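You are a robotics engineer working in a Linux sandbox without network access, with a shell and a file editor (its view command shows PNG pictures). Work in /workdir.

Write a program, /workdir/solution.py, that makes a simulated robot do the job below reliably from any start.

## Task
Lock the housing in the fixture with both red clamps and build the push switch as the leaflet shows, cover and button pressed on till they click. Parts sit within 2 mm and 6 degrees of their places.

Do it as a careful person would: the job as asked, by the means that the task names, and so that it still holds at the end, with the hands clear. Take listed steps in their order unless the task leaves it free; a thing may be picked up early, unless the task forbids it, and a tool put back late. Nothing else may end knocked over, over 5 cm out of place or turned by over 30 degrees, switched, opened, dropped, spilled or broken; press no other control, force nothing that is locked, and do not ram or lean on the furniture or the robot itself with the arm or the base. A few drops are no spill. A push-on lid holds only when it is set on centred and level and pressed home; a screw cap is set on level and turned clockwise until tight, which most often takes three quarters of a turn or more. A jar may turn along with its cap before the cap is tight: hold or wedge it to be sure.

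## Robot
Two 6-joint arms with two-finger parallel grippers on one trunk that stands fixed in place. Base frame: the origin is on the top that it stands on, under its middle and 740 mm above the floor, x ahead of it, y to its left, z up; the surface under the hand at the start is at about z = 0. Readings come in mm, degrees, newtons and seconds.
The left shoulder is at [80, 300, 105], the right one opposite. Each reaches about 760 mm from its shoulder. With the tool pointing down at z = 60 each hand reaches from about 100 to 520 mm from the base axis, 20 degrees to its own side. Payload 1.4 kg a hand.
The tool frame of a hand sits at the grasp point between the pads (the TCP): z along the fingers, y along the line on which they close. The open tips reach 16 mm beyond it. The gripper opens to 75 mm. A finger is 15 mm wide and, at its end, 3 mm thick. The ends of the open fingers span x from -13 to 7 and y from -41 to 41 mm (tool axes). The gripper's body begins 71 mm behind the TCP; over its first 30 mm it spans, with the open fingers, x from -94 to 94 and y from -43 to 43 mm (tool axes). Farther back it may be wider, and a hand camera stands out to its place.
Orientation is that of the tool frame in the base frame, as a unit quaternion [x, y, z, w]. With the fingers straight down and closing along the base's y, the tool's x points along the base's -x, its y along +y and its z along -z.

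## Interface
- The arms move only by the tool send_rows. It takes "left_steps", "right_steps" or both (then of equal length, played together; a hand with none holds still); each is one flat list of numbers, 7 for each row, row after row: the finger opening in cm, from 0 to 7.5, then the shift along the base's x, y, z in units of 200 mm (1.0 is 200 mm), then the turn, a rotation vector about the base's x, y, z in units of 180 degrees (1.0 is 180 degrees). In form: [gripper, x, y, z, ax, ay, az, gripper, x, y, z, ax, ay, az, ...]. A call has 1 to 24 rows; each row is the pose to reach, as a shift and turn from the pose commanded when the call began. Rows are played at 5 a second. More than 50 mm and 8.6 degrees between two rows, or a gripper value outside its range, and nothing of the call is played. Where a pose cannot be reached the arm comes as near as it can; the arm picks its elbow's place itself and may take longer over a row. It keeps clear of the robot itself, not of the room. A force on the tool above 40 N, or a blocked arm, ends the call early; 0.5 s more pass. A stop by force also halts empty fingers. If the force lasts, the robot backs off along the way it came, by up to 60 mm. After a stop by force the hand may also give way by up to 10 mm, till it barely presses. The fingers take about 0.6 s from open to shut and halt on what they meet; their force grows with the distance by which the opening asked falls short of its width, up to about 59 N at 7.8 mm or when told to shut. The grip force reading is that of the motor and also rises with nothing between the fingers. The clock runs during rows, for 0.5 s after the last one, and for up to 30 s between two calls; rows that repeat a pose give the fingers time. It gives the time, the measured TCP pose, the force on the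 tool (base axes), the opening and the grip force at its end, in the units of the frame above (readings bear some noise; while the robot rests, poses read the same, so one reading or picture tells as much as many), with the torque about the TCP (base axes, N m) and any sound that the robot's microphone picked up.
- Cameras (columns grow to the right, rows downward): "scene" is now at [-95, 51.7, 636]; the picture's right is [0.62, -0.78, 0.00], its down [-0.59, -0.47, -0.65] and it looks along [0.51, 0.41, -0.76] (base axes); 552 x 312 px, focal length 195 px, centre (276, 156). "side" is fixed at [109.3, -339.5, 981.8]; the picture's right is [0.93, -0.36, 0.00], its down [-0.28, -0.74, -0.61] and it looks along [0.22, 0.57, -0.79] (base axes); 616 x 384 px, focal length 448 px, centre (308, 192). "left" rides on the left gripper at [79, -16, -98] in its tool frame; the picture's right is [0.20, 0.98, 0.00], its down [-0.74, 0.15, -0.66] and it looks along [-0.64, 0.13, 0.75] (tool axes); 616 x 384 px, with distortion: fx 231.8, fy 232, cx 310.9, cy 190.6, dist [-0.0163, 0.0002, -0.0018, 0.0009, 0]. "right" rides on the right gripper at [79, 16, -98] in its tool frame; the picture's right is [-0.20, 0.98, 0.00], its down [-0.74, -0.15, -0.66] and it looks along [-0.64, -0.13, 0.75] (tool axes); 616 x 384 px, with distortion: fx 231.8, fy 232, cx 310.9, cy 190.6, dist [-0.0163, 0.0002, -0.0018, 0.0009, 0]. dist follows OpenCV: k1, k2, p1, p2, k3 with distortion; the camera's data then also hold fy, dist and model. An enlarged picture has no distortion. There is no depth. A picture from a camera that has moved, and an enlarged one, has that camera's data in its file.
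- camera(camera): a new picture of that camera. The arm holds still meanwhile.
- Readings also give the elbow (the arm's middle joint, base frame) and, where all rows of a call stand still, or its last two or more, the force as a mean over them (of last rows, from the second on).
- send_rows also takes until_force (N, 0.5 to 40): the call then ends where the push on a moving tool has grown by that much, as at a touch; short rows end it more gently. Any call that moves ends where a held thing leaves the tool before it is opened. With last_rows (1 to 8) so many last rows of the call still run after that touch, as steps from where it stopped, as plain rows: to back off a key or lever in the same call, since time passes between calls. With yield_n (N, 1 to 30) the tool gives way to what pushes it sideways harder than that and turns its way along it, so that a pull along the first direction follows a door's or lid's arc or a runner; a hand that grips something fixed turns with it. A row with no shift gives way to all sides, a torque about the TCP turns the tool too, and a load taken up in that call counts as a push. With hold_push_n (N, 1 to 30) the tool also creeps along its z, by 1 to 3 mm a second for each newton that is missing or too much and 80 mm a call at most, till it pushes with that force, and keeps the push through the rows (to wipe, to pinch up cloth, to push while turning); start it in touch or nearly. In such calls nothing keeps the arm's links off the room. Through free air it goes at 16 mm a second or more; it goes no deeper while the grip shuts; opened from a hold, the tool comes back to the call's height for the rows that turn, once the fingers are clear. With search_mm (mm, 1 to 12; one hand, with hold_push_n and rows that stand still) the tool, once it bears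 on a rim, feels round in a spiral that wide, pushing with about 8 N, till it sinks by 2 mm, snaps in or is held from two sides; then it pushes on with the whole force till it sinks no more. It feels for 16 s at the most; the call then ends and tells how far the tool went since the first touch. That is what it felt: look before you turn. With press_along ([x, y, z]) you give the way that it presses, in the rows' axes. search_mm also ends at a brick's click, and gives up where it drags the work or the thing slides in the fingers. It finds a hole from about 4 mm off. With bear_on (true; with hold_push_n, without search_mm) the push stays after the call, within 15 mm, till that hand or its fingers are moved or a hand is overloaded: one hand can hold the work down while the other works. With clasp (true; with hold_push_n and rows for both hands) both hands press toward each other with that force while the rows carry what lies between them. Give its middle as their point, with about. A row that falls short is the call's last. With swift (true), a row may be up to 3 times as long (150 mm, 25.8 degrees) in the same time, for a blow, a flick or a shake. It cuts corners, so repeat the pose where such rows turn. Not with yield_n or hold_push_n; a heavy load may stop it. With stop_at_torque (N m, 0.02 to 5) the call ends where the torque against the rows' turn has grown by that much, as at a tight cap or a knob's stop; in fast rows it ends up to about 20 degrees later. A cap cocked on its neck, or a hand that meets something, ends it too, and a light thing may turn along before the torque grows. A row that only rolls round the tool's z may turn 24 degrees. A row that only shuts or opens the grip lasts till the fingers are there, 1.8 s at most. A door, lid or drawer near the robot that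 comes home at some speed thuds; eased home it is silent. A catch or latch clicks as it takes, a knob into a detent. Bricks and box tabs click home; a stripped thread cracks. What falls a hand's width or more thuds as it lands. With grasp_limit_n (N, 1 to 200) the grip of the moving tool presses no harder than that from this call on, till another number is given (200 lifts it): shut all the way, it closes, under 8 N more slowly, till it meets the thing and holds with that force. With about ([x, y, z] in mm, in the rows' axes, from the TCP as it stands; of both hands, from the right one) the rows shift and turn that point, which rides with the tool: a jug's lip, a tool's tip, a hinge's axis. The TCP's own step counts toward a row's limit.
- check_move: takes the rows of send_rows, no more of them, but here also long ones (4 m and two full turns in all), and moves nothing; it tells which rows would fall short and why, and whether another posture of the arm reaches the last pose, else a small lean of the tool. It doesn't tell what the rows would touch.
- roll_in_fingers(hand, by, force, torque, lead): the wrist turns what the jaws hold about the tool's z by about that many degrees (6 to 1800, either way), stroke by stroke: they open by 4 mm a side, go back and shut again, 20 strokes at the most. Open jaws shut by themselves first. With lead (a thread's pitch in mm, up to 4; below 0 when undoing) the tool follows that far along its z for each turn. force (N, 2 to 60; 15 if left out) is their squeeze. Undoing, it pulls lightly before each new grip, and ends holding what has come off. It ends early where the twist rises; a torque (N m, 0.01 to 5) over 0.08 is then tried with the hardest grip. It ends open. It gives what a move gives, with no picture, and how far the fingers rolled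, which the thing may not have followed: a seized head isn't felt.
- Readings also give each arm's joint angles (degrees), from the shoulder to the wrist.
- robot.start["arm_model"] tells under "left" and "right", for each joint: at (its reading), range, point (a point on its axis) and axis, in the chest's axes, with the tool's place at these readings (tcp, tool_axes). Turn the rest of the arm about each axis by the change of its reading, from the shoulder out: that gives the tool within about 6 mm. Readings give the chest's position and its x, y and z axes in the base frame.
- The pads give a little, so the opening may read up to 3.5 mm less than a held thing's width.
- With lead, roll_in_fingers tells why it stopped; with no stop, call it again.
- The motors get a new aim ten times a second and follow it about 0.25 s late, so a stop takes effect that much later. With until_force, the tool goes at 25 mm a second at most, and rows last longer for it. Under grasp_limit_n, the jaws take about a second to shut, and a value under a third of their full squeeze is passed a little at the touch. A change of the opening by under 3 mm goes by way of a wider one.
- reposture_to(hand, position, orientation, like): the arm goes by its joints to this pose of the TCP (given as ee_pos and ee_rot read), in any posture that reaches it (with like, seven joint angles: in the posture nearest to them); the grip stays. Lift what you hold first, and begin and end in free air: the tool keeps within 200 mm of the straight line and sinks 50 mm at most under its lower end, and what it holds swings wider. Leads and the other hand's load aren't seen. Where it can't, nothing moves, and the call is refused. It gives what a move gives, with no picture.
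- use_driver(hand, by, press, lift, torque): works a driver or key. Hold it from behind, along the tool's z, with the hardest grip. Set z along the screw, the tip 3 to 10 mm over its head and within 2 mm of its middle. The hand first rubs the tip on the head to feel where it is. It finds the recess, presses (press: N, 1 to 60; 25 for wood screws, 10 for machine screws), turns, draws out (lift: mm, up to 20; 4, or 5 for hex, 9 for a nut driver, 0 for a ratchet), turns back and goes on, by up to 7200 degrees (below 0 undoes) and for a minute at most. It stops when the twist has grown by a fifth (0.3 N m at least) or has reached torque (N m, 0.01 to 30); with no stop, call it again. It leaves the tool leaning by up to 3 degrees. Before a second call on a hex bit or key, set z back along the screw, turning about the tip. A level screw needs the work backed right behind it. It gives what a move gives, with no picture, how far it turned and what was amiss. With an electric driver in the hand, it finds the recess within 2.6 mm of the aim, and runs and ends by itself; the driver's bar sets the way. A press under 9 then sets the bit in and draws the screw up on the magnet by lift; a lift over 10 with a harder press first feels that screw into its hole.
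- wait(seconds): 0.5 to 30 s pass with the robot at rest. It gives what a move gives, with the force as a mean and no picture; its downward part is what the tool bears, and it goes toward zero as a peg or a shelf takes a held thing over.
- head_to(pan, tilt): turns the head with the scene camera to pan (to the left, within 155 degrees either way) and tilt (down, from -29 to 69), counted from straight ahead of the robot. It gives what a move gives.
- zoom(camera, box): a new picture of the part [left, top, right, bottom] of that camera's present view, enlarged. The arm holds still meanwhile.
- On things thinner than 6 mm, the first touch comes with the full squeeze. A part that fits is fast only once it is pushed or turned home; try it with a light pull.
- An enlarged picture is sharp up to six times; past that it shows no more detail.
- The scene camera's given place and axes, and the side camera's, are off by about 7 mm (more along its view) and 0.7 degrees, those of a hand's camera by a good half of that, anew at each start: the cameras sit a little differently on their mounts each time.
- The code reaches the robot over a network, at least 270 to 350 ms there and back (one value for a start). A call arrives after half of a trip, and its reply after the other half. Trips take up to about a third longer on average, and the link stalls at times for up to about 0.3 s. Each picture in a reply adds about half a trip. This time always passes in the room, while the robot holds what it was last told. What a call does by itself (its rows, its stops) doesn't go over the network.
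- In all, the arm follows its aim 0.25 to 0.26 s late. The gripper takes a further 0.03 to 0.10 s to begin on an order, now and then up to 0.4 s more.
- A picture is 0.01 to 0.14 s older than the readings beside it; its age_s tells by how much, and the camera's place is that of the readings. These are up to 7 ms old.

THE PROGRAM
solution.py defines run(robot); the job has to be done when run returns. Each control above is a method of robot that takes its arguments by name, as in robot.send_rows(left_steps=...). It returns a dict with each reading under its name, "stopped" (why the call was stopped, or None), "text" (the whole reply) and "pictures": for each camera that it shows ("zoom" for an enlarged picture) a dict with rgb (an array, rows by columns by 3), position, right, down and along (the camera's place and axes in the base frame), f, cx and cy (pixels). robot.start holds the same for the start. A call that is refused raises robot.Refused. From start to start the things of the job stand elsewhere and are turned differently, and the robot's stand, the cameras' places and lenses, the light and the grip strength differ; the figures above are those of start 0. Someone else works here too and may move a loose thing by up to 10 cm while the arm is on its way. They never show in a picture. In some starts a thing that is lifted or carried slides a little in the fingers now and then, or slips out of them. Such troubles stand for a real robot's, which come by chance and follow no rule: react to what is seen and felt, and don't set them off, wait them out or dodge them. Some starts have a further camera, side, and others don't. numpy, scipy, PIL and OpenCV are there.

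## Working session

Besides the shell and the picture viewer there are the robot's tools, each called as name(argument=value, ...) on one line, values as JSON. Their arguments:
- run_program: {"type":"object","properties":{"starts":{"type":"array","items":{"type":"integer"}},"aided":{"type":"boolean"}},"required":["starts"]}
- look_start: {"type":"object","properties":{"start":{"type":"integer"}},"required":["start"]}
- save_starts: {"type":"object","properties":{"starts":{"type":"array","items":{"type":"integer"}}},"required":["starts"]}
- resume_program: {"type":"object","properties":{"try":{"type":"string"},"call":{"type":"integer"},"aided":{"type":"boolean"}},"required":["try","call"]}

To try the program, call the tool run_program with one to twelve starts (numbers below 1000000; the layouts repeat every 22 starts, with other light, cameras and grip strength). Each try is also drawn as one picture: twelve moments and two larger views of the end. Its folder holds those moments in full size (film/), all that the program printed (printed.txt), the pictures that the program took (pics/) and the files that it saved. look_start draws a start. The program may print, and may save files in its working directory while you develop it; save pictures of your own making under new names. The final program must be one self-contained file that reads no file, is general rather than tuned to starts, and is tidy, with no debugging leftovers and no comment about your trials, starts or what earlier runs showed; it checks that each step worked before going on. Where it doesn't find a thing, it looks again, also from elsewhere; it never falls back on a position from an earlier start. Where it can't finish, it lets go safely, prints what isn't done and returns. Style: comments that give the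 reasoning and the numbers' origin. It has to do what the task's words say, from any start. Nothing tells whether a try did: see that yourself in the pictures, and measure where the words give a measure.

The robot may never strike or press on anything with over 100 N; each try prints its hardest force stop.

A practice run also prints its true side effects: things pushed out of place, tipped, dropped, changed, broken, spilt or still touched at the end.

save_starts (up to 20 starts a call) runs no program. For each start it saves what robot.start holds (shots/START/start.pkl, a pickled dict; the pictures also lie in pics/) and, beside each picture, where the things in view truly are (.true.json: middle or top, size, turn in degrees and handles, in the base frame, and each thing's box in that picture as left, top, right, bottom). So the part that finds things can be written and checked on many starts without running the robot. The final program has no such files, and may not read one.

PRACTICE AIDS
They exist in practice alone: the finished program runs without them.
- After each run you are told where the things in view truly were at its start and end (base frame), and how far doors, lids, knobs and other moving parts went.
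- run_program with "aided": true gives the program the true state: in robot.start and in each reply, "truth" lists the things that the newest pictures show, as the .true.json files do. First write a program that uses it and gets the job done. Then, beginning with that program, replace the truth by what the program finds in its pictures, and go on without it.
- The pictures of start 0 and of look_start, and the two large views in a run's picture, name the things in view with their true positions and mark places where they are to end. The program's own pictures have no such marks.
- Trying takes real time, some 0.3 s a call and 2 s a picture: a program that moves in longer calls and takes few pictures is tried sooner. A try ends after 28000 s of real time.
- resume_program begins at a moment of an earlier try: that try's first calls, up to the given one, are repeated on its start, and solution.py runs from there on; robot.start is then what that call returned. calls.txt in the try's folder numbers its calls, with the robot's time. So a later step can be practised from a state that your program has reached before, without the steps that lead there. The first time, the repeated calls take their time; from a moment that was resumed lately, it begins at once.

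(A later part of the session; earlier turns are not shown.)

```bash
cd /workdir && cat parts/40_fit.py parts/45_search.py parts/50_belief.py
```

```text
# ======================================================================================
# Fitting shapes to pictures
# ======================================================================================

def sample_image(image, uv):
    """Bilinear look-up at an array of pixel positions of any shape."""
    flat = np.asarray(uv, np.float32).reshape(-1, 2)
    padded = np.resize(flat, (-(-len(flat) // 1024) * 1024, 2)).reshape(-1, 1024, 2)
    values = cv2.remap(image, padded, None, cv2.INTER_LINEAR, borderMode=cv2.BORDER_REPLICATE)
    return values.reshape(padded.shape[0] * 1024, -1)[:len(flat)].reshape(uv.shape[:-1] + image.shape[2:])


class View:
    """A picture without distortion, and the camera's pose T in the frame that we work in."""

    def __init__(self, picture):
        self.f, self.centre = float(picture["f"]), np.array([picture["cx"], picture["cy"]], float)
        rgb = np.ascontiguousarray(picture["rgb"][..., :3])
        if "dist" in picture:
            (cx, cy), fy = self.centre, picture["fy"]
            rgb = cv2.undistort(rgb, np.array([[self.f, 0, cx], [0, fy, cy], [0, 0, 1]]),
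                                np.array(picture["dist"], float), None,
                                np.array([[self.f, 0, cx], [0, self.f, cy], [0, 0, 1]]))
        self.centre -= 0.5          # the given centre counts from the first pixel's corner
        self.rgb = rgb
        self.smooth = cv2.GaussianBlur(rgb.astype(np.float32), (0, 0), 0.7)
        self.size = np.array(rgb.shape[1::-1])
        axes = np.array([picture["right"], picture["down"], picture["along"]], float).T
        self.given = pose(Rotation.from_matrix(axes).as_matrix(), picture["position"])
        self.T = self.given

    @property
    def eye(self):
        return self.T[:3, 3]

    def pixels(self, in_camera):
        return self.centre + self.f * in_camera[..., :2] / np.maximum(in_camera[..., 2:], 1.0)

    def project(self, points):
        return self.pixels(apply(inv(self.T), points))

    def inside(self, uv, border=2):
        return ((uv > border) & (uv < self.size - 1 - border)).all(-1)

    def on_plane(self, uv, z):
        """Where the rays through these pixels meet the level plane at height z."""
        xy = (np.asarray(uv, float) - self.centre) / self.f
        ray = np.concatenate([xy, np.ones_like(xy[..., :1])], -1) @ self.T[:3, :3].T
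        return self.eye + ray * ((z - self.eye[2]) / np.minimum(ray[..., 2:], -1e-3))

    def edges_of(self, shape, T, seen):
        """For the chosen samples of a shape at T: pixel, unit normal in the picture, the normal
        shift per twist of the shape, and the length that each stands for, in pixels."""
        M = inv(self.T) @ T
        s = shape.samples[seen]
        P, D = apply(M, s[:, :3]), s[:, 3:6] @ M[:3, :3].T
        z = np.maximum(P[:, 2:], 1.0)
        tangent = self.f * (D[:, :2] - P[:, :2] / z * D[:, 2:]) / z
        normal = unit(tangent[:, ::-1] * [-1, 1])
        gradient = (self.f / z * np.c_[normal, -(normal * P[:, :2] / z).sum(1)]) @ M[:3, :3]
        jacobian = np.c_[gradient, np.radians(np.cross(s[:, :3], gradient))]
        return self.pixels(P), normal, jacobian, np.linalg.norm(tangent, axis=1) * s[:, 14]

    def nearest_edges(self, uv, normal, scale):
        """Search along each normal.  Gives the mean offset of the picture's edges there, weighted by
        their contrast and by a bell of the given width, and how sure (0 to 1) that there is one."""
        reach = int(np.ceil(3 * scale)) + 2
        t = np.arange(-reach - 1, reach + 2, dtype=float)
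        line = uv[:, None] + t[:, None] * normal[:, None]
        aside = 1.2 * normal[:, None, ::-1] * [1, -1]
        profile = sum(sample_image(self.smooth, line + k * aside) for k in (-1, 0, 1)) / 3
        slope = np.linalg.norm(profile[:, 2:] - profile[:, :-2], axis=2)
        left, mid, right = slope[:, :-2], slope[:, 1:-1], slope[:, 2:]
        where = t[2:-2] + np.clip(0.5 * (right - left) / np.maximum(2 * mid - left - right, 1e-6), -0.5, 0.5)
        contrast = np.maximum(mid - 3, 0) / (profile[:, 2:-2].mean(2) + 40)     # 3 grey levels are grain
        peak = (mid >= left) & (mid > right) & (mid > 0.4 * ndimage.maximum_filter1d(mid, 9))   # no halos
        strength = peak * contrast ** 2 / (contrast ** 2 + 0.07 ** 2)
        weight = strength * np.exp(-0.5 * (where / scale) ** 2)
        total = weight.sum(1)
        return (weight * where).sum(1) / (total + 1e-9), np.minimum(total, 1.0)


class Fit:
    """A fitted pose T, the information that the pictures alone gave on it, the share of the
    shape's visible edges that were found (support) and their length in pixels.  The merit is the
    support, less a little for the surprise: the squared sigmas that it lies from the expected pose."""

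    def __init__(self, T, information, pull, support, length, surprise):
        self.T, self.information, self.pull = T, information, pull
        self.support, self.length, self.merit = support, length, support - 0.003 * surprise


def seen_samples(view, shape, T, others):
    return shape.visible(view.eye, T, others) & view.inside(view.project(apply(T, shape.samples[:, :3])), 3)


def fit_shape(views, shape, expected, covariance, others=(), start=None, capture=1.5):
    """Move the shape until its edges lie on those of the pictures.  It is drawn toward the expected
    pose by the covariance (of a twist in its own frame); the search narrows from capture (mm)
    to under a pixel."""
    T = expected if start is None else start
    prior = np.linalg.inv(covariance)
    for stage in (0, 0, 0.15, 0.3, 0.45, 0.6, 0.7, 0.8, 0.9, 1, 1, 1, 1):
        information, pull, found, length = np.zeros((6, 6)), np.zeros(6), 0.0, 1e-9
        for view in views:
            seen = seen_samples(view, shape, T, others)
            if seen.sum() < 3:
                continue
            wide = np.clip(capture * view.f / norm(view.eye - T[:3, 3]), 1.0, 14.0)
            scale = wide ** (1 - stage) * 0.8 ** stage
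            uv, normal, J, span = view.edges_of(shape, T, seen)
            offset, sure = view.nearest_edges(uv, normal, scale)
            # Errors along an edge are alike, so 25 pixels of it count as one measurement.
            w = sure * span / 25 / (0.5 * scale) ** 2
            information += J.T @ (J * w[:, None])
            pull += J.T @ (w * offset)
            found, length = found + sure @ span, length + span.sum()
        step = np.linalg.solve(information + prior, pull - prior @ to_twist(inv(expected) @ T))
        T = T @ from_twist(step)
    offset = to_twist(inv(expected) @ T)
    return Fit(T, information, pull - information @ step, found / length, length, offset @ prior @ offset)

# ======================================================================================
# Searching pictures
# ======================================================================================

BENCH_TINT = np.array([-0.16, 0.16])        # log red/green and log blue/green of the blue bench top


class Search:
    """Finds things on a level surface in one view: their colour suggests places, a coarse
    comparison of edges and colours gives the turn, and the fit has the last word."""

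    def __init__(self, view, others):
        self.view, self.others, self.fields, self.maps = view, others, {}, {}
        log = np.log(view.smooth + 8)
        tint = np.dstack([log[..., 0] - log[..., 1], log[..., 2] - log[..., 1], log[..., 1]])
        # The bench is the reference for colour, which takes out the light and the camera's cast.
        sparse = tint[::4, ::4].reshape(-1, 3)
        bench = sparse[np.linalg.norm(sparse[:, :2] - BENCH_TINT, axis=1) < 0.11]
        self.tint = tint - (np.median(bench, 0) if len(bench) > 200 else [*BENCH_TINT, 4.9]).astype(np.float32)
        self.bench = self.likeness((0, 0, -0.2), (0.04, 0.04, 0.6))

    def likeness(self, tint, spreads):
        d = (self.tint - np.float32(tint)) / np.float32(spreads)
        return np.exp(-np.square(np.einsum("ijk,ijk->ij", d, d) / 9))      # flat-topped, ends at 3 spreads

    def colour(self, kind):
        if kind not in self.maps:
            self.maps[kind] = self.likeness(kind.tint, kind.spreads) * (1 - self.bench)
        return self.maps[kind]

    def ridges(self, pixels):
        """Edges as vectors at twice their normal's angle, spread over about so many pixels."""
        level = max(0, int(round(2 * np.log2(pixels))))
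        if level not in self.fields:
            blur = 0.6 * 2 ** (level / 2)
            log = np.log(cv2.GaussianBlur(self.view.smooth, (0, 0), blur) + 30)
            gx, gy = (cv2.Sobel(log, cv2.CV_32F, *order, scale=blur / 8) for order in ((1, 0), (0, 1)))
            xx, yy, xy = (np.einsum("ijk,ijk->ij", a, b) for a, b in ((gx, gx), (gy, gy), (gx, gy)))
            self.fields[level] = np.dstack([xx - yy, 2 * xy]) / (xx + yy + 0.04 ** 2)[..., None]
        return self.fields[level]

    def in_sight(self, points):
        seen = self.view.inside(self.view.project(points))
        seen[seen] = ~hidden(points[seen], self.view.eye, self.others)
        return seen

    def patches(self, kind, height, middle, reach, allowed):
        """Middles of the patches of the kind's colour that have bench round them, the best first.
        They are sought at this height, within reach of a middle, where the test allows."""
        step = 1.5 * kind.grain
        xs = np.arange(-reach, reach + step, step)
        points = np.stack(np.broadcast_arrays(middle[0] + xs[:, None], middle[1] + xs, height), -1)
        uv = self.view.project(points)
        value = sample_image(self.colour(kind), uv)
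        strong = value > 0.2
        strong[strong] = allowed(points[strong]) & self.in_sight(points[strong])
        size = max(1, np.ptp(kind.coloured[:, 0]) / 5 / step)
        value = ndimage.gaussian_filter(value * strong, size)
        bench = ndimage.uniform_filter(sample_image(self.bench, uv) * self.view.inside(uv), int(3.5 * kind.radius / step))
        peaks = np.argwhere((value == ndimage.maximum_filter(value, int(4 * size + 3))) & (value > 0.1) & (bench > 0.1))
        return [points[i, j] for i, j in sorted(peaks, key=lambda ij: -(value * np.minimum(bench, 0.6))[tuple(ij)])]

    def slide(self, kind, T, reach):
        """Try the thing at T and on a level grid round it.  Gives the best score (up to 1) and pose."""
        view, shape = self.view, kind.sketch
        seen = seen_samples(view, shape, T, self.others)
        if seen.sum() < 6:
            return 0.0, T
        _, normal, _, span = view.edges_of(shape, T, seen)
        steps = kind.grain * np.arange(-np.ceil(reach / kind.grain), np.ceil(reach / kind.grain) + 1)
        moves = np.stack(np.broadcast_arrays(steps[:, None], steps, 0), -1).reshape(-1, 1, 3)

        def under(image, points):
            return sample_image(image, view.pixels(apply(inv(view.T), points) + moves @ view.T[:3, :3]))

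        pixels = kind.grain * view.f / norm(view.eye - T[:3, 3])
        doubled = np.c_[normal[:, 0] ** 2 - normal[:, 1] ** 2, 2 * normal[:, 0] * normal[:, 1]]
        edges = (under(self.ridges(pixels), apply(T, shape.samples[seen, :3])) * doubled).sum(2) @ span / span.sum()
        score = 0.5 * edges
        # Its own colour should show inside it, and the bench round its outline; what is hidden counts half.
        inside = apply(T, kind.coloured)
        outline = cv2.convexHull(view.project(apply(T, kind.corners)).astype(np.float32))[:, 0]
        outline = np.concatenate([outline + t * (np.roll(outline, 1, 0) - outline) for t in (0.25, 0.75)])
        around = view.on_plane(outline + 2.5 * pixels * unit(outline - outline.mean(0)), 0)
        for weight, image, points in ((0.3, self.colour(kind), inside), (0.2, self.bench, around)):
            score += weight * np.where(self.in_sight(points), under(image, points), 0.5).mean(1)
        best = np.argmax(score)
        return score[best], shift(*moves[best, 0]) @ T

    def locate(self, kind, place, reach, rests, covariance, turns=None):
        """Best fit of a thing whose colour is near this place, in any of these rests, and at any turn
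        unless their range is given."""
        step = min(20, np.degrees(1.5 * kind.grain / kind.radius))
        trials = []
        for k, rest in enumerate(rests):
            first, last = turns or (0, kind.period if tilt_of(rest) < 1 else 360)
            for yaw in np.linspace(first, last, max(1, int((last - first) / step)), endpoint=False):
                T = upright(0, 0, yaw) @ rest
                T = shift(*(place - apply(T, kind.coloured).mean(0))[:2]) @ T
                trials.append((*self.slide(kind, T, reach), k, yaw))
        trials.sort(key=lambda trial: -trial[0])
        fits, tried = [], []
        for score, T, k, yaw in trials:
            if len(fits) < 4 and score > 0.8 * trials[0][0] > 0.36 and all(k != j or abs(wrap(yaw - y)) > 35 for j, y in tried):
                tried.append((k, yaw))
                fit = fit_shape([self.view], kind.shape, T, covariance(T), self.others, capture=kind.grain)
                fit.score = self.slide(kind, fit.T, 0)[0]
                fits.append(fit)
        return max(fits, key=lambda fit: fit.support + fit.score, default=None)
# ======================================================================================
# What the robot believes.  One Kalman filter holds the arms' errors, the cameras' mounts and the
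# poses of all things, so each picture both places what it shows and calibrates the arm that took it.
# ======================================================================================

# Rough masses of the links as (link, middle of mass, kg); only the pattern of their moments counts.
MASSES = ((1, (0, 0, 130), 1.2), (2, (130, 0, 50), 0.9), (3, (20, 0, -50), 0.4), (4, (0, 0, -20), 0.4), (5, (-10, 0, -70), 0.7))
DRIFT = spread(1.8, 1.8, 1.8, 0.5, 0.5, 0.5)        # what offsets and sag leave unexplained at the tool


def error_terms(side, joints):
    """True less read joint angles are this matrix times the arm's errors: an offset for each joint,
    and a sag in proportion to the moment of gravity (N m) for the second to fifth."""
    frames = link_frames(side, joints)
    terms = np.tile(np.eye(6, 10), np.shape(joints)[:-1] + (1, 1))
    for j in range(1, 5):
        axis = frames[j][..., :3, JOINT_AXES[j]]
        for link, middle, mass in MASSES[j - 1:]:
            lever = (frames[link] @ (*middle, 1))[..., :3] - frames[j][..., :3, 3]
            terms[..., j, 5 + j] += 0.00981 * mass * (lever[..., 0] * axis[..., 1] - lever[..., 1] * axis[..., 0])
    return terms


def level_spread(T, along, up, lean, turn):
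    """Covariance, in its own frame, of a thing at T whose errors are told in level axes."""
    A = adjoint(inv(pose(T[:3, :3])))
    return A @ spread(along, along, up, lean, lean, turn) @ A.T


class Belief:
    """A tree of frames.  Each has a pose in its parent and an uncertain twist in its own axes."""

    def __init__(self):
        self.P = np.zeros((0, 0))
        self.rows, self.value, self.parent = {}, {}, {}
        self.read = {}          # each arm's joint angles as read, and the head's pose as given

    def put(self, name, value, covariance, parent=None):
        if name not in self.rows:
            self.rows[name] = slice(len(self.P), len(self.P) + len(covariance))
            self.P = np.pad(self.P, (0, len(covariance)))
        rows = self.rows[name]
        self.P[rows] = self.P[:, rows] = 0
        self.P[rows, rows] = covariance
        self.value[name], self.parent[name] = value, parent

    def add_arm(self, side, joints, camera):
        self.read[side] = joints
        self.put(side, np.zeros(10), spread(1.2, 1.8, 1.8, 2.5, 2, 2, 0.15, 0.3, 0.5, 0.5))
        self.put(side + " tool", np.eye(4), DRIFT, side)
        self.put(side + " camera", camera, spread(3, 3, 4, 0.4, 0.4, 0.4), side + " tool")

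    def loosen(self, name, covariance):
        self.P[self.rows[name], self.rows[name]] += covariance

    def arm_moved(self, side, joints):
        """The drift of one posture tells little of another 60 degrees away, and each move adds to it."""
        travel = norm(joints - self.read[side])
        keep = np.exp(-travel / 60 - 0.01 * min(travel, 1))
        self.read[side], name = joints, side + " tool"
        self.value[name] = from_twist(keep * to_twist(self.value[name]))
        self.P[self.rows[name]] *= keep
        self.P[:, self.rows[name]] *= keep
        self.loosen(name, (1 - keep ** 2) * DRIFT)

    def bias(self, side, joints):
        return error_terms(side, joints) @ self.value[side]

    def frame(self, name):
        """Pose in the base frame, and how its twist depends on the filter's state."""
        J = np.zeros((6, len(self.P)))
        if name in (None, "head"):
            return self.read.get(name, np.eye(4)), J
        if name in SIDES:
            terms = error_terms(name, self.read[name])
            *links, T = link_frames(name, self.read[name] + terms @ self.value[name])
            turns = np.array([adjoint(inv(T) @ link)[:, 3 + axis] for link, axis in zip(links, JOINT_AXES)])
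            J[:, self.rows[name]] = turns.T @ terms
            return T, J
        T, J = self.frame(self.parent[name])
        J = adjoint(inv(self.value[name])) @ J
        J[:, self.rows[name]] = np.eye(6)
        return T @ self.value[name], J

    def pose(self, name):
        return self.frame(name)[0]

    def relative(self, origin, name):
        (A, JA), (B, JB) = self.frame(origin), self.frame(name)
        T = inv(A) @ B
        return T, JB - adjoint(inv(T)) @ JA

    def doubt(self, origin, name):
        """Covariance of a frame's twist as seen from another."""
        J = self.relative(origin, name)[1]
        return J @ self.P @ J.T

    def attach(self, name, parent):
        """From now on the frame rides with another parent."""
        self.value[name], J = self.relative(parent, name)
        self.parent[name] = parent
        A = np.eye(len(self.P))
        A[self.rows[name]] = J
        self.P = A @ self.P @ A.T

    def observe(self, origin, name, T, information, pull, floor):
        """Take in that a frame lies at T (base frame) if the origin is where it is believed to be.
        The floor is the covariance of the error that no amount of information removes."""
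        J = self.relative(origin, name)[1]
        pull = pull + information @ to_twist(inv(self.pose(name)) @ T)
        gain = self.P @ J.T @ np.linalg.inv(np.eye(6) + information @ (J @ self.P @ J.T + floor))
        change = gain @ pull
        self.P -= gain @ information @ J @ self.P
        self.P = (self.P + self.P.T) / 2
        for key, rows in self.rows.items():
            self.value[key] = self.value[key] + change[rows] if key in SIDES else self.value[key] @ from_twist(change[rows])
```

```bash
cd /workdir && cat parts/60_arm.py parts/70_cell.py
```

```text
# ======================================================================================
# Moving one arm.  Paths are planned in the joint angles that the arm is believed to truly have.
# ======================================================================================

BACKLASH = np.array([0.19, 0.07, 0, 0, 0.1, 0.07])      # degrees that a link trails its motor
FRICTION = np.array([[-0.3, -1.1, -0.6, -0.75, -0.67, -0.45],     # degrees that a motor trails its command,
                     [0.27, 0.65, 0.75, 0.55, 0.67, 0.53]])        # when its angle falls and when it rises
STIFFNESS = 0.5                                         # N for each mm that the command lies below a touch


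class Setback(Exception):
    """A step did not work out.  Things may have changed, so look again before going on."""


class Arm:
    def __init__(self, robot, side, belief):
        self.robot, self.side, self.belief = robot, side, belief
        self.tool, self.camera = side + " tool", side + " camera"
        self.command = self.motors(robot.start)
        self.mount = inv(tool_frame(side, self.command)) @ View(robot.start["pictures"][side]).given
        belief.add_arm(side, self.command, self.mount)
        self.grip = self.opening = FULL_OPENING
        self.lag = FRICTION + [-BACKLASH, BACKLASH]
        self.in_step = False        # whether the robot's commanded pose is known exactly
        self.held = None
        self.sounds = []

    @property
    def joints(self):
        read = self.belief.read[self.side]
        return read + self.belief.bias(self.side, read)

    @property
    def T(self):
        return self.belief.pose(self.tool)

    def solve(self, T):
        return joints_at(self.side, T @ inv(self.belief.value[self.tool]))

    @property
    def offsets(self):
        return self.belief.value[self.side][:6]

    def room(self, joints):
        return joint_room(joints - self.offsets)

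    def guard(self, joints, opening):
        """Distance of the hand from where the robot refuses to take it; that goes by the joint readings."""
        frames, balls = link_frames(self.side, joints - self.offsets), hand_balls(opening, self.mount)
        hand, upper_arm = carried(frames[-1], balls), (frames[1][:, None, :3, 3], frames[2][:, None, :3, 3], UPPER_ARM_GUARD)
        return np.min([(off_segment(hand, a, b) - balls[:, 3]).min(1) - radius for a, b, radius in (*GUARDS, upper_arm)], 0)

    def motors(self, reply):
        """The joint readings are rounded, so they give the hand's turn and the TCP reading its place."""
        q, sign = reply[self.side + "_joint angles"], SIDES[self.side]
        rough = tool_frame(self.side, [-sign * q[0], q[1], q[3] - 90, q[4] - 90, sign * (q[5] - 90), sign * q[6]])
        return joints_at(self.side, pose(rough[:3, :3], reply[self.side + "_ee_pos"]))

    def passed(self, motor_path):
        """The links follow their motors through the backlash."""
        links = self.belief.read[self.side]
        for motors in motor_path:
            links = np.clip(links, motors - BACKLASH, motors + BACKLASH)
        self.belief.arm_moved(self.side, links)

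    def send(self, commands, **options):
        """Play joint commands as rows.  Gives the motors' angles at the end."""
        for first in range(0, len(commands), 24):
            origin, rows = tool_frame(self.side, self.command), []
            for self.command in commands[first:first + 24]:
                T = tool_frame(self.side, self.command)
                turn = Rotation.from_matrix(T[:3, :3] @ origin[:3, :3].T).as_rotvec() / np.pi
                rows += [self.grip / 10, *(T - origin)[:3, 3] / 200, *turn]
            reply = self.robot.send_rows(**{self.side + "_steps": [float(v) for v in rows]}, **options)
            self.opening = reply[self.side + "_opening"]
            self.sounds += [line for line in reply["text"].splitlines() if line.startswith("heard")]
            if reply["stopped"] or "out of reach" in reply["text"]:
                self.command, self.in_step = self.motors(reply), False
                self.passed([self.command])
                raise Setback(f"the {self.side} arm stopped: {reply['stopped'] or 'out of reach'}")
        return self.motors(reply)

    def get_in_step(self):
        """Rows count from the commanded pose, which is not told.  This sets it outright; free air only."""
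        if not self.in_step:
            T = tool_frame(self.side, self.command)
            reply = self.robot.reposture_to(hand=self.side, position=T[:3, 3].tolist(),
                                            orientation=Rotation.from_matrix(T[:3, :3]).as_quat().tolist())
            self.passed([self.motors(reply)])
            self.in_step = True

    def lead_to(self, commands, command, stride):
        """Append steps up to a command, none longer than the stride (mm) or than 8 degrees."""
        tools = tool_frame(self.side, np.linspace(commands[-1], command, 9))
        length = 8 * np.linalg.norm(np.diff(tools[:, :3, 3], axis=0), axis=1).max()
        turn = 8 * Rotation.from_matrix(tools[1:, :3, :3] @ tools[:-1, :3, :3].transpose(0, 2, 1)).magnitude().max()
        count = int(np.ceil(max(length / stride, np.degrees(turn) / 8, 0.1)))
        commands += list(np.linspace(commands[-1], command, count + 1)[1:])

    def follow(self, path, stride=35.0, touching=False):
        """Go along joint angles.  Each joint's command leads it by the lag that its friction causes in
        that direction; the lags are learnt from free moves."""
        start = at = self.belief.read[self.side]
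        goals, run, commands = start + np.array(path) - self.joints, np.zeros(6), [self.command]
        goals += self.belief.bias(self.side, start) - self.belief.bias(self.side, goals)
        for goal in goals:
            step = np.where(np.abs(goal - at) > 0.04, goal - at, 0)
            at, run = at + step, np.where(step * run < 0, step, run + step)
            led = at + self.lag[(step > 0).astype(int), range(6)]
            held = np.clip(commands[-1], *(at + 0.6 * self.lag))        # well short of slipping
            self.lead_to(commands, np.where(step != 0, led, held), stride)
        motors = self.send(commands[1:] + commands[-1:] * 2)
        self.passed(goals - goals[-1] + motors if norm(goals[-1] - start) > 3 and not touching else [motors])
        lag = np.clip(self.command - self.belief.read[self.side], *(2 * FRICTION + [-BACKLASH, BACKLASH]))
        for j in np.flatnonzero((np.abs(run) > 1) & (np.abs(run) < 20) & (not touching)):
            self.lag[int(run[j] > 0), j] += 0.25 * (lag[j] - self.lag[int(run[j] > 0), j])

    def nudge(self, change):
        """Turn some joints by a little.  A joint that sticks is asked for more each time, starting from
        less than its usual lag, because it cannot be stopped once it slips."""
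        at, way = self.belief.read[self.side], np.sign(change)
        lead = way * np.maximum(way * (self.command - at), 0.8 * way * self.lag[(way > 0).astype(int), range(6)])
        commands = [self.command]
        self.lead_to(commands, np.where(way != 0, at + change + lead, self.command), 35)
        self.passed([self.send(commands[1:] + commands[-1:] * 2)])

    def line(self, *poses, step=5.0):
        """Joint angles along straight lines from the present pose through the given ones."""
        path = []
        for A, B in zip((self.T, *poses), poses):
            twist = to_twist(inv(A) @ B)
            count = int(np.ceil(max(norm(twist[:3]) / step, norm(twist[3:]) / 4, 0.1)))
            path += [A @ from_twist(twist * t) for t in np.linspace(0, 1, count + 1)[1:]]
        path = self.solve(np.array(path))
        if self.room(path).min() < -0.8:
            raise Setback(f"a move is beyond the {self.side} arm's joints")
        return path

    def move(self, *poses, step=8.0, touching=False):
        self.follow(self.line(*poses, step=step), touching=touching)

    def settle(self, T, within=0.5, height=1.5, point=(0, 0, TIP)):
        """Come to rest with a point of the tool where T puts it, within so many mm across and in
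        height.  Friction leaves each joint that moves about 0.2 degrees off, so the last corrections
        use only the shoulder, for height, and the wrist, whose levers are short.
        Gives whether it had to move."""
        fine = [1, 3, 4, 5]
        for attempt in range(12):
            *links, tool = link_frames(self.side, self.joints)
            axes = np.array([link[:3, axis] for link, axis in zip(links, JOINT_AXES)])
            levers = np.radians(np.cross(axes, apply(tool, point) - [link[:3, 3] for link in links]))
            turn = Rotation.from_matrix(T[:3, :3] @ self.T[:3, :3].T).as_rotvec(degrees=True)
            change = np.zeros(6)
            change[fine] = np.linalg.solve(np.c_[levers, axes @ T[:3, 2]][fine].T,
                                           np.r_[apply(T, point) - apply(self.T, point), turn @ T[:3, 2]])
            if norm(turn - change @ axes) > 1.0 + 0.1 * attempt or np.abs(change).max() > 2:
                self.follow(self.line(T, step=15))
                continue
            reach = np.maximum(np.linalg.norm(levers, axis=1), 1.0)
            change[np.abs(change) * reach < np.array([1, height, 1, within, within, within]) * (1 + 0.08 * attempt)] = 0
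            if not change.any():
                break
            self.nudge(change)
        return attempt > 0

    def relax(self):
        """Stop pushing."""
        self.follow([self.joints], touching=True)

    def set_fingers(self, opening, **options):
        self.grip = float(np.clip(opening, 0, FULL_OPENING))
        self.passed([self.send([self.command] * 3, **options)])

    def picture(self, points=None):
        """A view of the hand camera, enlarged on the points if they are given."""
        (width, height), lens = self.robot.start["pictures"][self.side]["rgb"].shape[1::-1], self.robot.start["pictures"][self.side]
        zoom = 1
        if points is not None:
            seen = apply(inv(self.belief.pose(self.camera)), points)
            uv = np.clip(lens["f"] * seen[:, :2] / np.maximum(seen[:, 2:], 1) + (lens["cx"], lens["cy"]), 0, (width, height))
            zoom = min(6, *((width, height) / (np.ptp(uv, axis=0) + 1)))
        if zoom < 1.1:
            view = View(self.robot.camera(camera=self.side)["pictures"][self.side])
        else:
            half = np.array([width, height]) / zoom / 2
            middle = np.clip((uv.min(0) + uv.max(0)) / 2, half, (width, height) - half)
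            view = View(self.robot.zoom(camera=self.side, box=[*(middle - half).tolist(), *(middle + half).tolist()])["pictures"]["zoom"])
        self.passed([joints_at(self.side, view.given @ inv(self.mount))])
        view.camera, view.T = self.camera, self.belief.pose(self.camera)
        return view
# ======================================================================================
# The work cell: what stands where, and how to move and look among it
# ======================================================================================

PARTS = {"housing": "housing", "contact unit": "contact unit", "orange terminal": "orange terminal",
         "green terminal": "green terminal", "first cord grip": "cord grip", "second cord grip": "cord grip",
         "lamp": "lamp", "cover": "cover", "button": "button"}
CLAMPS = {"left clamp": -1, "right clamp": 1}
FIT_FLOOR = spread(0.15, 0.15, 0.15, 0.15, 0.15, 0.15)      # the shapes are not more exact than this
TRAVEL_ROOM, TALLEST_PART = 12.0, 40.0


def kind_of(name):
    return KINDS["clamp" if name in CLAMPS else PARTS.get(name, name)]


def gaps(points, radii, solids):
    """For each set of balls, its least distance (at most 30 mm) from the bodies."""
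    room, low, high = np.full(len(points), 30.0), points.min(1) - 80, points.max(1) + 80
    for solid in solids:
        near = ((solid.corners.max(0) > low) & (solid.corners.min(0) < high)).all(1)
        if near.any():
            room[near] = np.minimum(room[near], (solid.distance(points[near]) - radii).min(1))
    return room


class Cell:
    def __init__(self, robot):
        self.robot, self.belief = robot, Belief()
        self.arms = {side: Arm(robot, side, self.belief) for side in SIDES}
        self.known = set()
        self.random = np.random.default_rng(1)

    def pose(self, name):
        return self.belief.pose(name)

    # ---- What stands in the way ---------------------------------------------------------

    def solids(self, but=()):
        """All bodies that are known, except the named things and arms."""
        solids = list(STAND)
        for name in sorted(self.known - set(but)):
            T = self.pose(name)
            solids += [solid.moved(T) for solid in kind_of(name).shape.solids]
        for side, arm in self.arms.items():
            if side not in but:
                solids += arm_solids(side, arm.joints, arm.opening, arm.mount)
        return solids

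    def wall(self):
        """The bench ends in a panel behind the leaflet.  Gives its normal and its distance."""
        if not {"fixture", "leaflet"} <= self.known:
            return np.array([1.0, 0, 0]), 1e4
        normal = self.pose("fixture")[:3, 1]
        return normal, (apply(self.pose("leaflet"), KINDS["leaflet"].corners) @ normal).max()

    def clearance(self, arm, joints, opening, solids, load=None, floor=0.0):
        """Least distance (mm, at most 30) of the arm from anything, for each set of joint angles.
        The load is given as points in the tool frame."""
        balls = hand_balls(opening, arm.mount)
        if load is not None:
            balls = np.r_[balls, np.c_[load, np.zeros(len(load))]]
        frames = link_frames(arm.side, joints)
        points = np.concatenate([carried(frames[-1], balls), carried(frames[2], FOREARM_BALLS)], 1)
        radii, (normal, distance) = np.r_[balls[:, 3], FOREARM_BALLS[:, 3]], self.wall()
        room = (np.minimum(points[..., 2] - floor, distance - points @ normal) - radii).min(1)
        return np.min([room, gaps(points, radii, solids), arm.guard(joints, opening)], 0)

    def load_points(self, name, T):
        """Points that stand for a thing at the pose T in the tool."""
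        return apply(T, np.r_[kind_of(name).corners[::2], kind_of(name).sketch.samples[::4, :3]])

    def travel(self, arm, goal):
        """Go to these joint angles by the shortest free way through a few sampled postures."""
        arm.get_in_step()
        solids = self.solids(but=(arm.side, arm.held))
        load = self.load_points(arm.held, self.belief.value[arm.held]) if arm.held else None
        ends = np.array([arm.joints, goal])

        def room(joints):
            return self.clearance(arm, joints, max(arm.opening, arm.grip), solids, load, TALLEST_PART)

        # The ends may lie close to things; more room is asked the farther the arm is from them.
        at_ends, weights = room(ends), np.array([7, 7, 6, 4, 4, 2.0])      # mm that the hand moves per degree

        def free(joints):
            away = np.linalg.norm((joints[:, None] - ends) * weights, axis=2)
            return room(joints) >= np.minimum(TRAVEL_ROOM, (at_ends - 0.5 + 0.1 * away).min(1))

        def between(a, b):
            return np.linspace(a, b, 2 + int(norm((b - a) * weights) / 12))

        tools = tool_frame(arm.side, ends)
        raised = np.concatenate([joints_at(arm.side, shift(z=z) @ tools) for z in (40, 90, 150)])
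        nodes = np.r_[ends, raised, [(end[0], *PARKED[1:5], end[5]) for end in ends]]
        nodes = nodes[(np.arange(len(nodes)) < 2) | (arm.room(nodes) > 0)]
        checked = {}
        for extra in (0, 40, 160):
            mix = self.random.dirichlet(np.full(len(nodes), 2 / len(nodes)), extra) @ nodes + self.random.normal(0, 18, (extra, 6))
            mix = mix[arm.room(mix) > 0]
            nodes = np.r_[nodes, mix[free(mix)]] if len(mix) else nodes
            cost = np.linalg.norm((nodes[:, None] - nodes) * weights, axis=2) + 30
            for edge in (edge for edge, passable in checked.items() if not passable):
                cost[edge] = cost[edge[::-1]] = 0
            for _ in range(150):
                before = csgraph.dijkstra(cost, indices=1, return_predecessors=True)[1]
                route = [0]
                while route[-1] not in (1, -9999):
                    route.append(before[route[-1]])
                if route[-1] != 1:
                    break
                for edge in zip(route, route[1:]):
                    if edge not in checked:
                        checked[edge] = free(between(*nodes[list(edge)])).all()
                    if not checked[edge]:
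                        cost[edge] = cost[edge[::-1]] = 0
                        break
                else:
                    return arm.follow(nodes[route[1:]], stride=25 if arm.held else 35)
        raise Setback(f"no free way for the {arm.side} arm")

    def park(self, arm):
        if norm(arm.joints - PARKED) > 10:
            self.travel(arm, PARKED + self.belief.bias(arm.side, PARKED))

    # ---- Looking ------------------------------------------------------------------------

    def occluders(self, view, but=()):
        """What can hide things in this view.  Of its own arm a hand camera sees only the fingers."""
        for arm in self.arms.values():
            if view.camera == arm.camera:
                hand = finger_solids(arm.opening) + [block((-98, 8), (-70, 70), (-90, -52))]
                return self.solids((*but, arm.side)) + [solid.moved(arm.T) for solid in hand]
        return self.solids(but)

    def calibrate_camera(self, arm):
        """Find how the hand camera truly sits, from where it sees the fingertips."""
        arm.set_fingers(30)
        view = arm.picture(apply(arm.T, lattice((-30, 12), (-35, 35), (-15, 22))))
        doubt = self.belief.doubt(arm.camera, arm.tool)
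        starts = [arm.T @ shift(x, y) for x in (-5, 0, 5) for y in (-5, 0, 5)]
        fit = max((fit_shape([view], finger_shape(arm.opening), arm.T, doubt, start=T, capture=2.5) for T in starts),
                  key=lambda fit: fit.support)
        if fit.support > 0.6:
            self.belief.observe(arm.camera, arm.tool, fit.T, fit.information, fit.pull, FIT_FLOOR)
        return fit.support > 0.6

    def fit(self, view, name, expected=None):
        """Fit a thing near where it is expected, starting from several sides if that is in doubt."""
        kind, view.T = kind_of(name), self.pose(view.camera)
        expected = self.pose(name) if expected is None else expected
        doubt, others = self.belief.doubt(view.camera, name) + FIT_FLOOR, self.occluders(view, [name])
        scale = np.r_[1, 1, 1, [np.radians(kind.radius)] * 3]
        variances, axes = np.linalg.eigh(doubt * scale * scale[:, None])
        sigmas = np.sqrt(variances[::-1][:3])
        starts = [expected] + [expected @ from_twist(k * sigma * axis / scale)
                               for sigma, axis in zip(sigmas, axes.T[::-1]) if sigma > 0.7 for k in (-1.5, 1.5)]
        if sigmas[0] > 2.5:
            search, turn = Search(view, others), min(20, np.sqrt(doubt[5, 5])) * (kind.period > 0)
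            trials = [search.slide(kind, expected @ upright(0, 0, k * turn), min(3.5 * sigmas[0], 60)) for k in (-2, -1, 0, 1, 2)]
            starts = [expected] + [T for _, T in sorted(trials, key=lambda trial: -trial[0])[:3]]
        capture = np.clip(sigmas[0], 1.0, kind.grain)
        fits = [fit_shape([view], kind.shape, expected, doubt, others, start, capture) for start in starts]
        return max(fits, key=lambda fit: fit.merit)

    def measure(self, view, name):
        """Fit a thing and, if it is there, take that in."""
        fit = self.fit(view, name)
        there = fit.merit > 0.35 and fit.length > 60
        if there:
            self.belief.observe(view.camera, name, fit.T, fit.information, fit.pull, FIT_FLOOR * (100 if name == "leaflet" else 1))
        return there

    def picture(self, arm, *names):
        """A view that takes in the named things, with room for the doubt about them."""
        points = []
        for name in names:
            margin = 4 + 3 * np.sqrt(np.linalg.eigvalsh(self.belief.doubt(arm.camera, name)[:3, :3])[-1])
            corners = apply(self.pose(name), kind_of(name).corners)
            points += [corners + margin * offset for offset in np.r_[np.eye(3), -np.eye(3)]]
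        return arm.picture(np.concatenate(points))

    def look(self, arm, *names):
        """Take a picture and measure the things.  Gives whether each was where it was expected."""
        view = self.picture(arm, *names)
        return [self.measure(view, name) for name in names]

    def viewpoints(self, arm, target, distance, but=()):
        """Postures from which the hand camera sees a point, the best first.  It is then 22 degrees off
        the tool's axis, which is in the picture and clear of the fingers."""
        offset = target[:2] - shoulder(arm.side)[:2]
        heading, ray = np.degrees(np.arctan2(offset[1], offset[0])), rot_y(-22)[:, 2]
        poses, costs = [], []
        for roll, pitch, farther in product(range(-90, 91, 30), range(-80, 41, 15), (1, 1.25, 1.6, 2.1)):
            R = rot_z(heading) @ rot_y(pitch) @ rot_z(roll) @ DOWN
            poses.append(pose(R, target - R @ (arm.mount[:3, 3] + ray * distance * farther)))
            costs.append(3 * farther + np.square((np.degrees(np.arccos(-(R @ ray)[2])) - 22) / 20))
        poses = np.array(poses)
        joints = arm.solve(poses)
        costs = np.array(costs) + np.linalg.norm(joints - arm.joints, axis=1) / 100
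        solids, blockers = self.solids((arm.side, arm.held)), self.solids((arm.side, arm.held, *but))
        load = self.load_points(arm.held, self.belief.value[arm.held]) if arm.held else None
        usable = np.flatnonzero(arm.room(joints) > 2)
        usable = usable[self.clearance(arm, joints[usable], arm.opening, solids, load, 20) > TRAVEL_ROOM + 5]
        patch = target + lattice((-12, 12), (-12, 12), [0])
        for k in usable:
            costs[k] += 8 * hidden(patch, apply(poses[k], arm.mount[:3, 3]), blockers).mean()
        return joints[usable[np.argsort(costs[usable])]]
```

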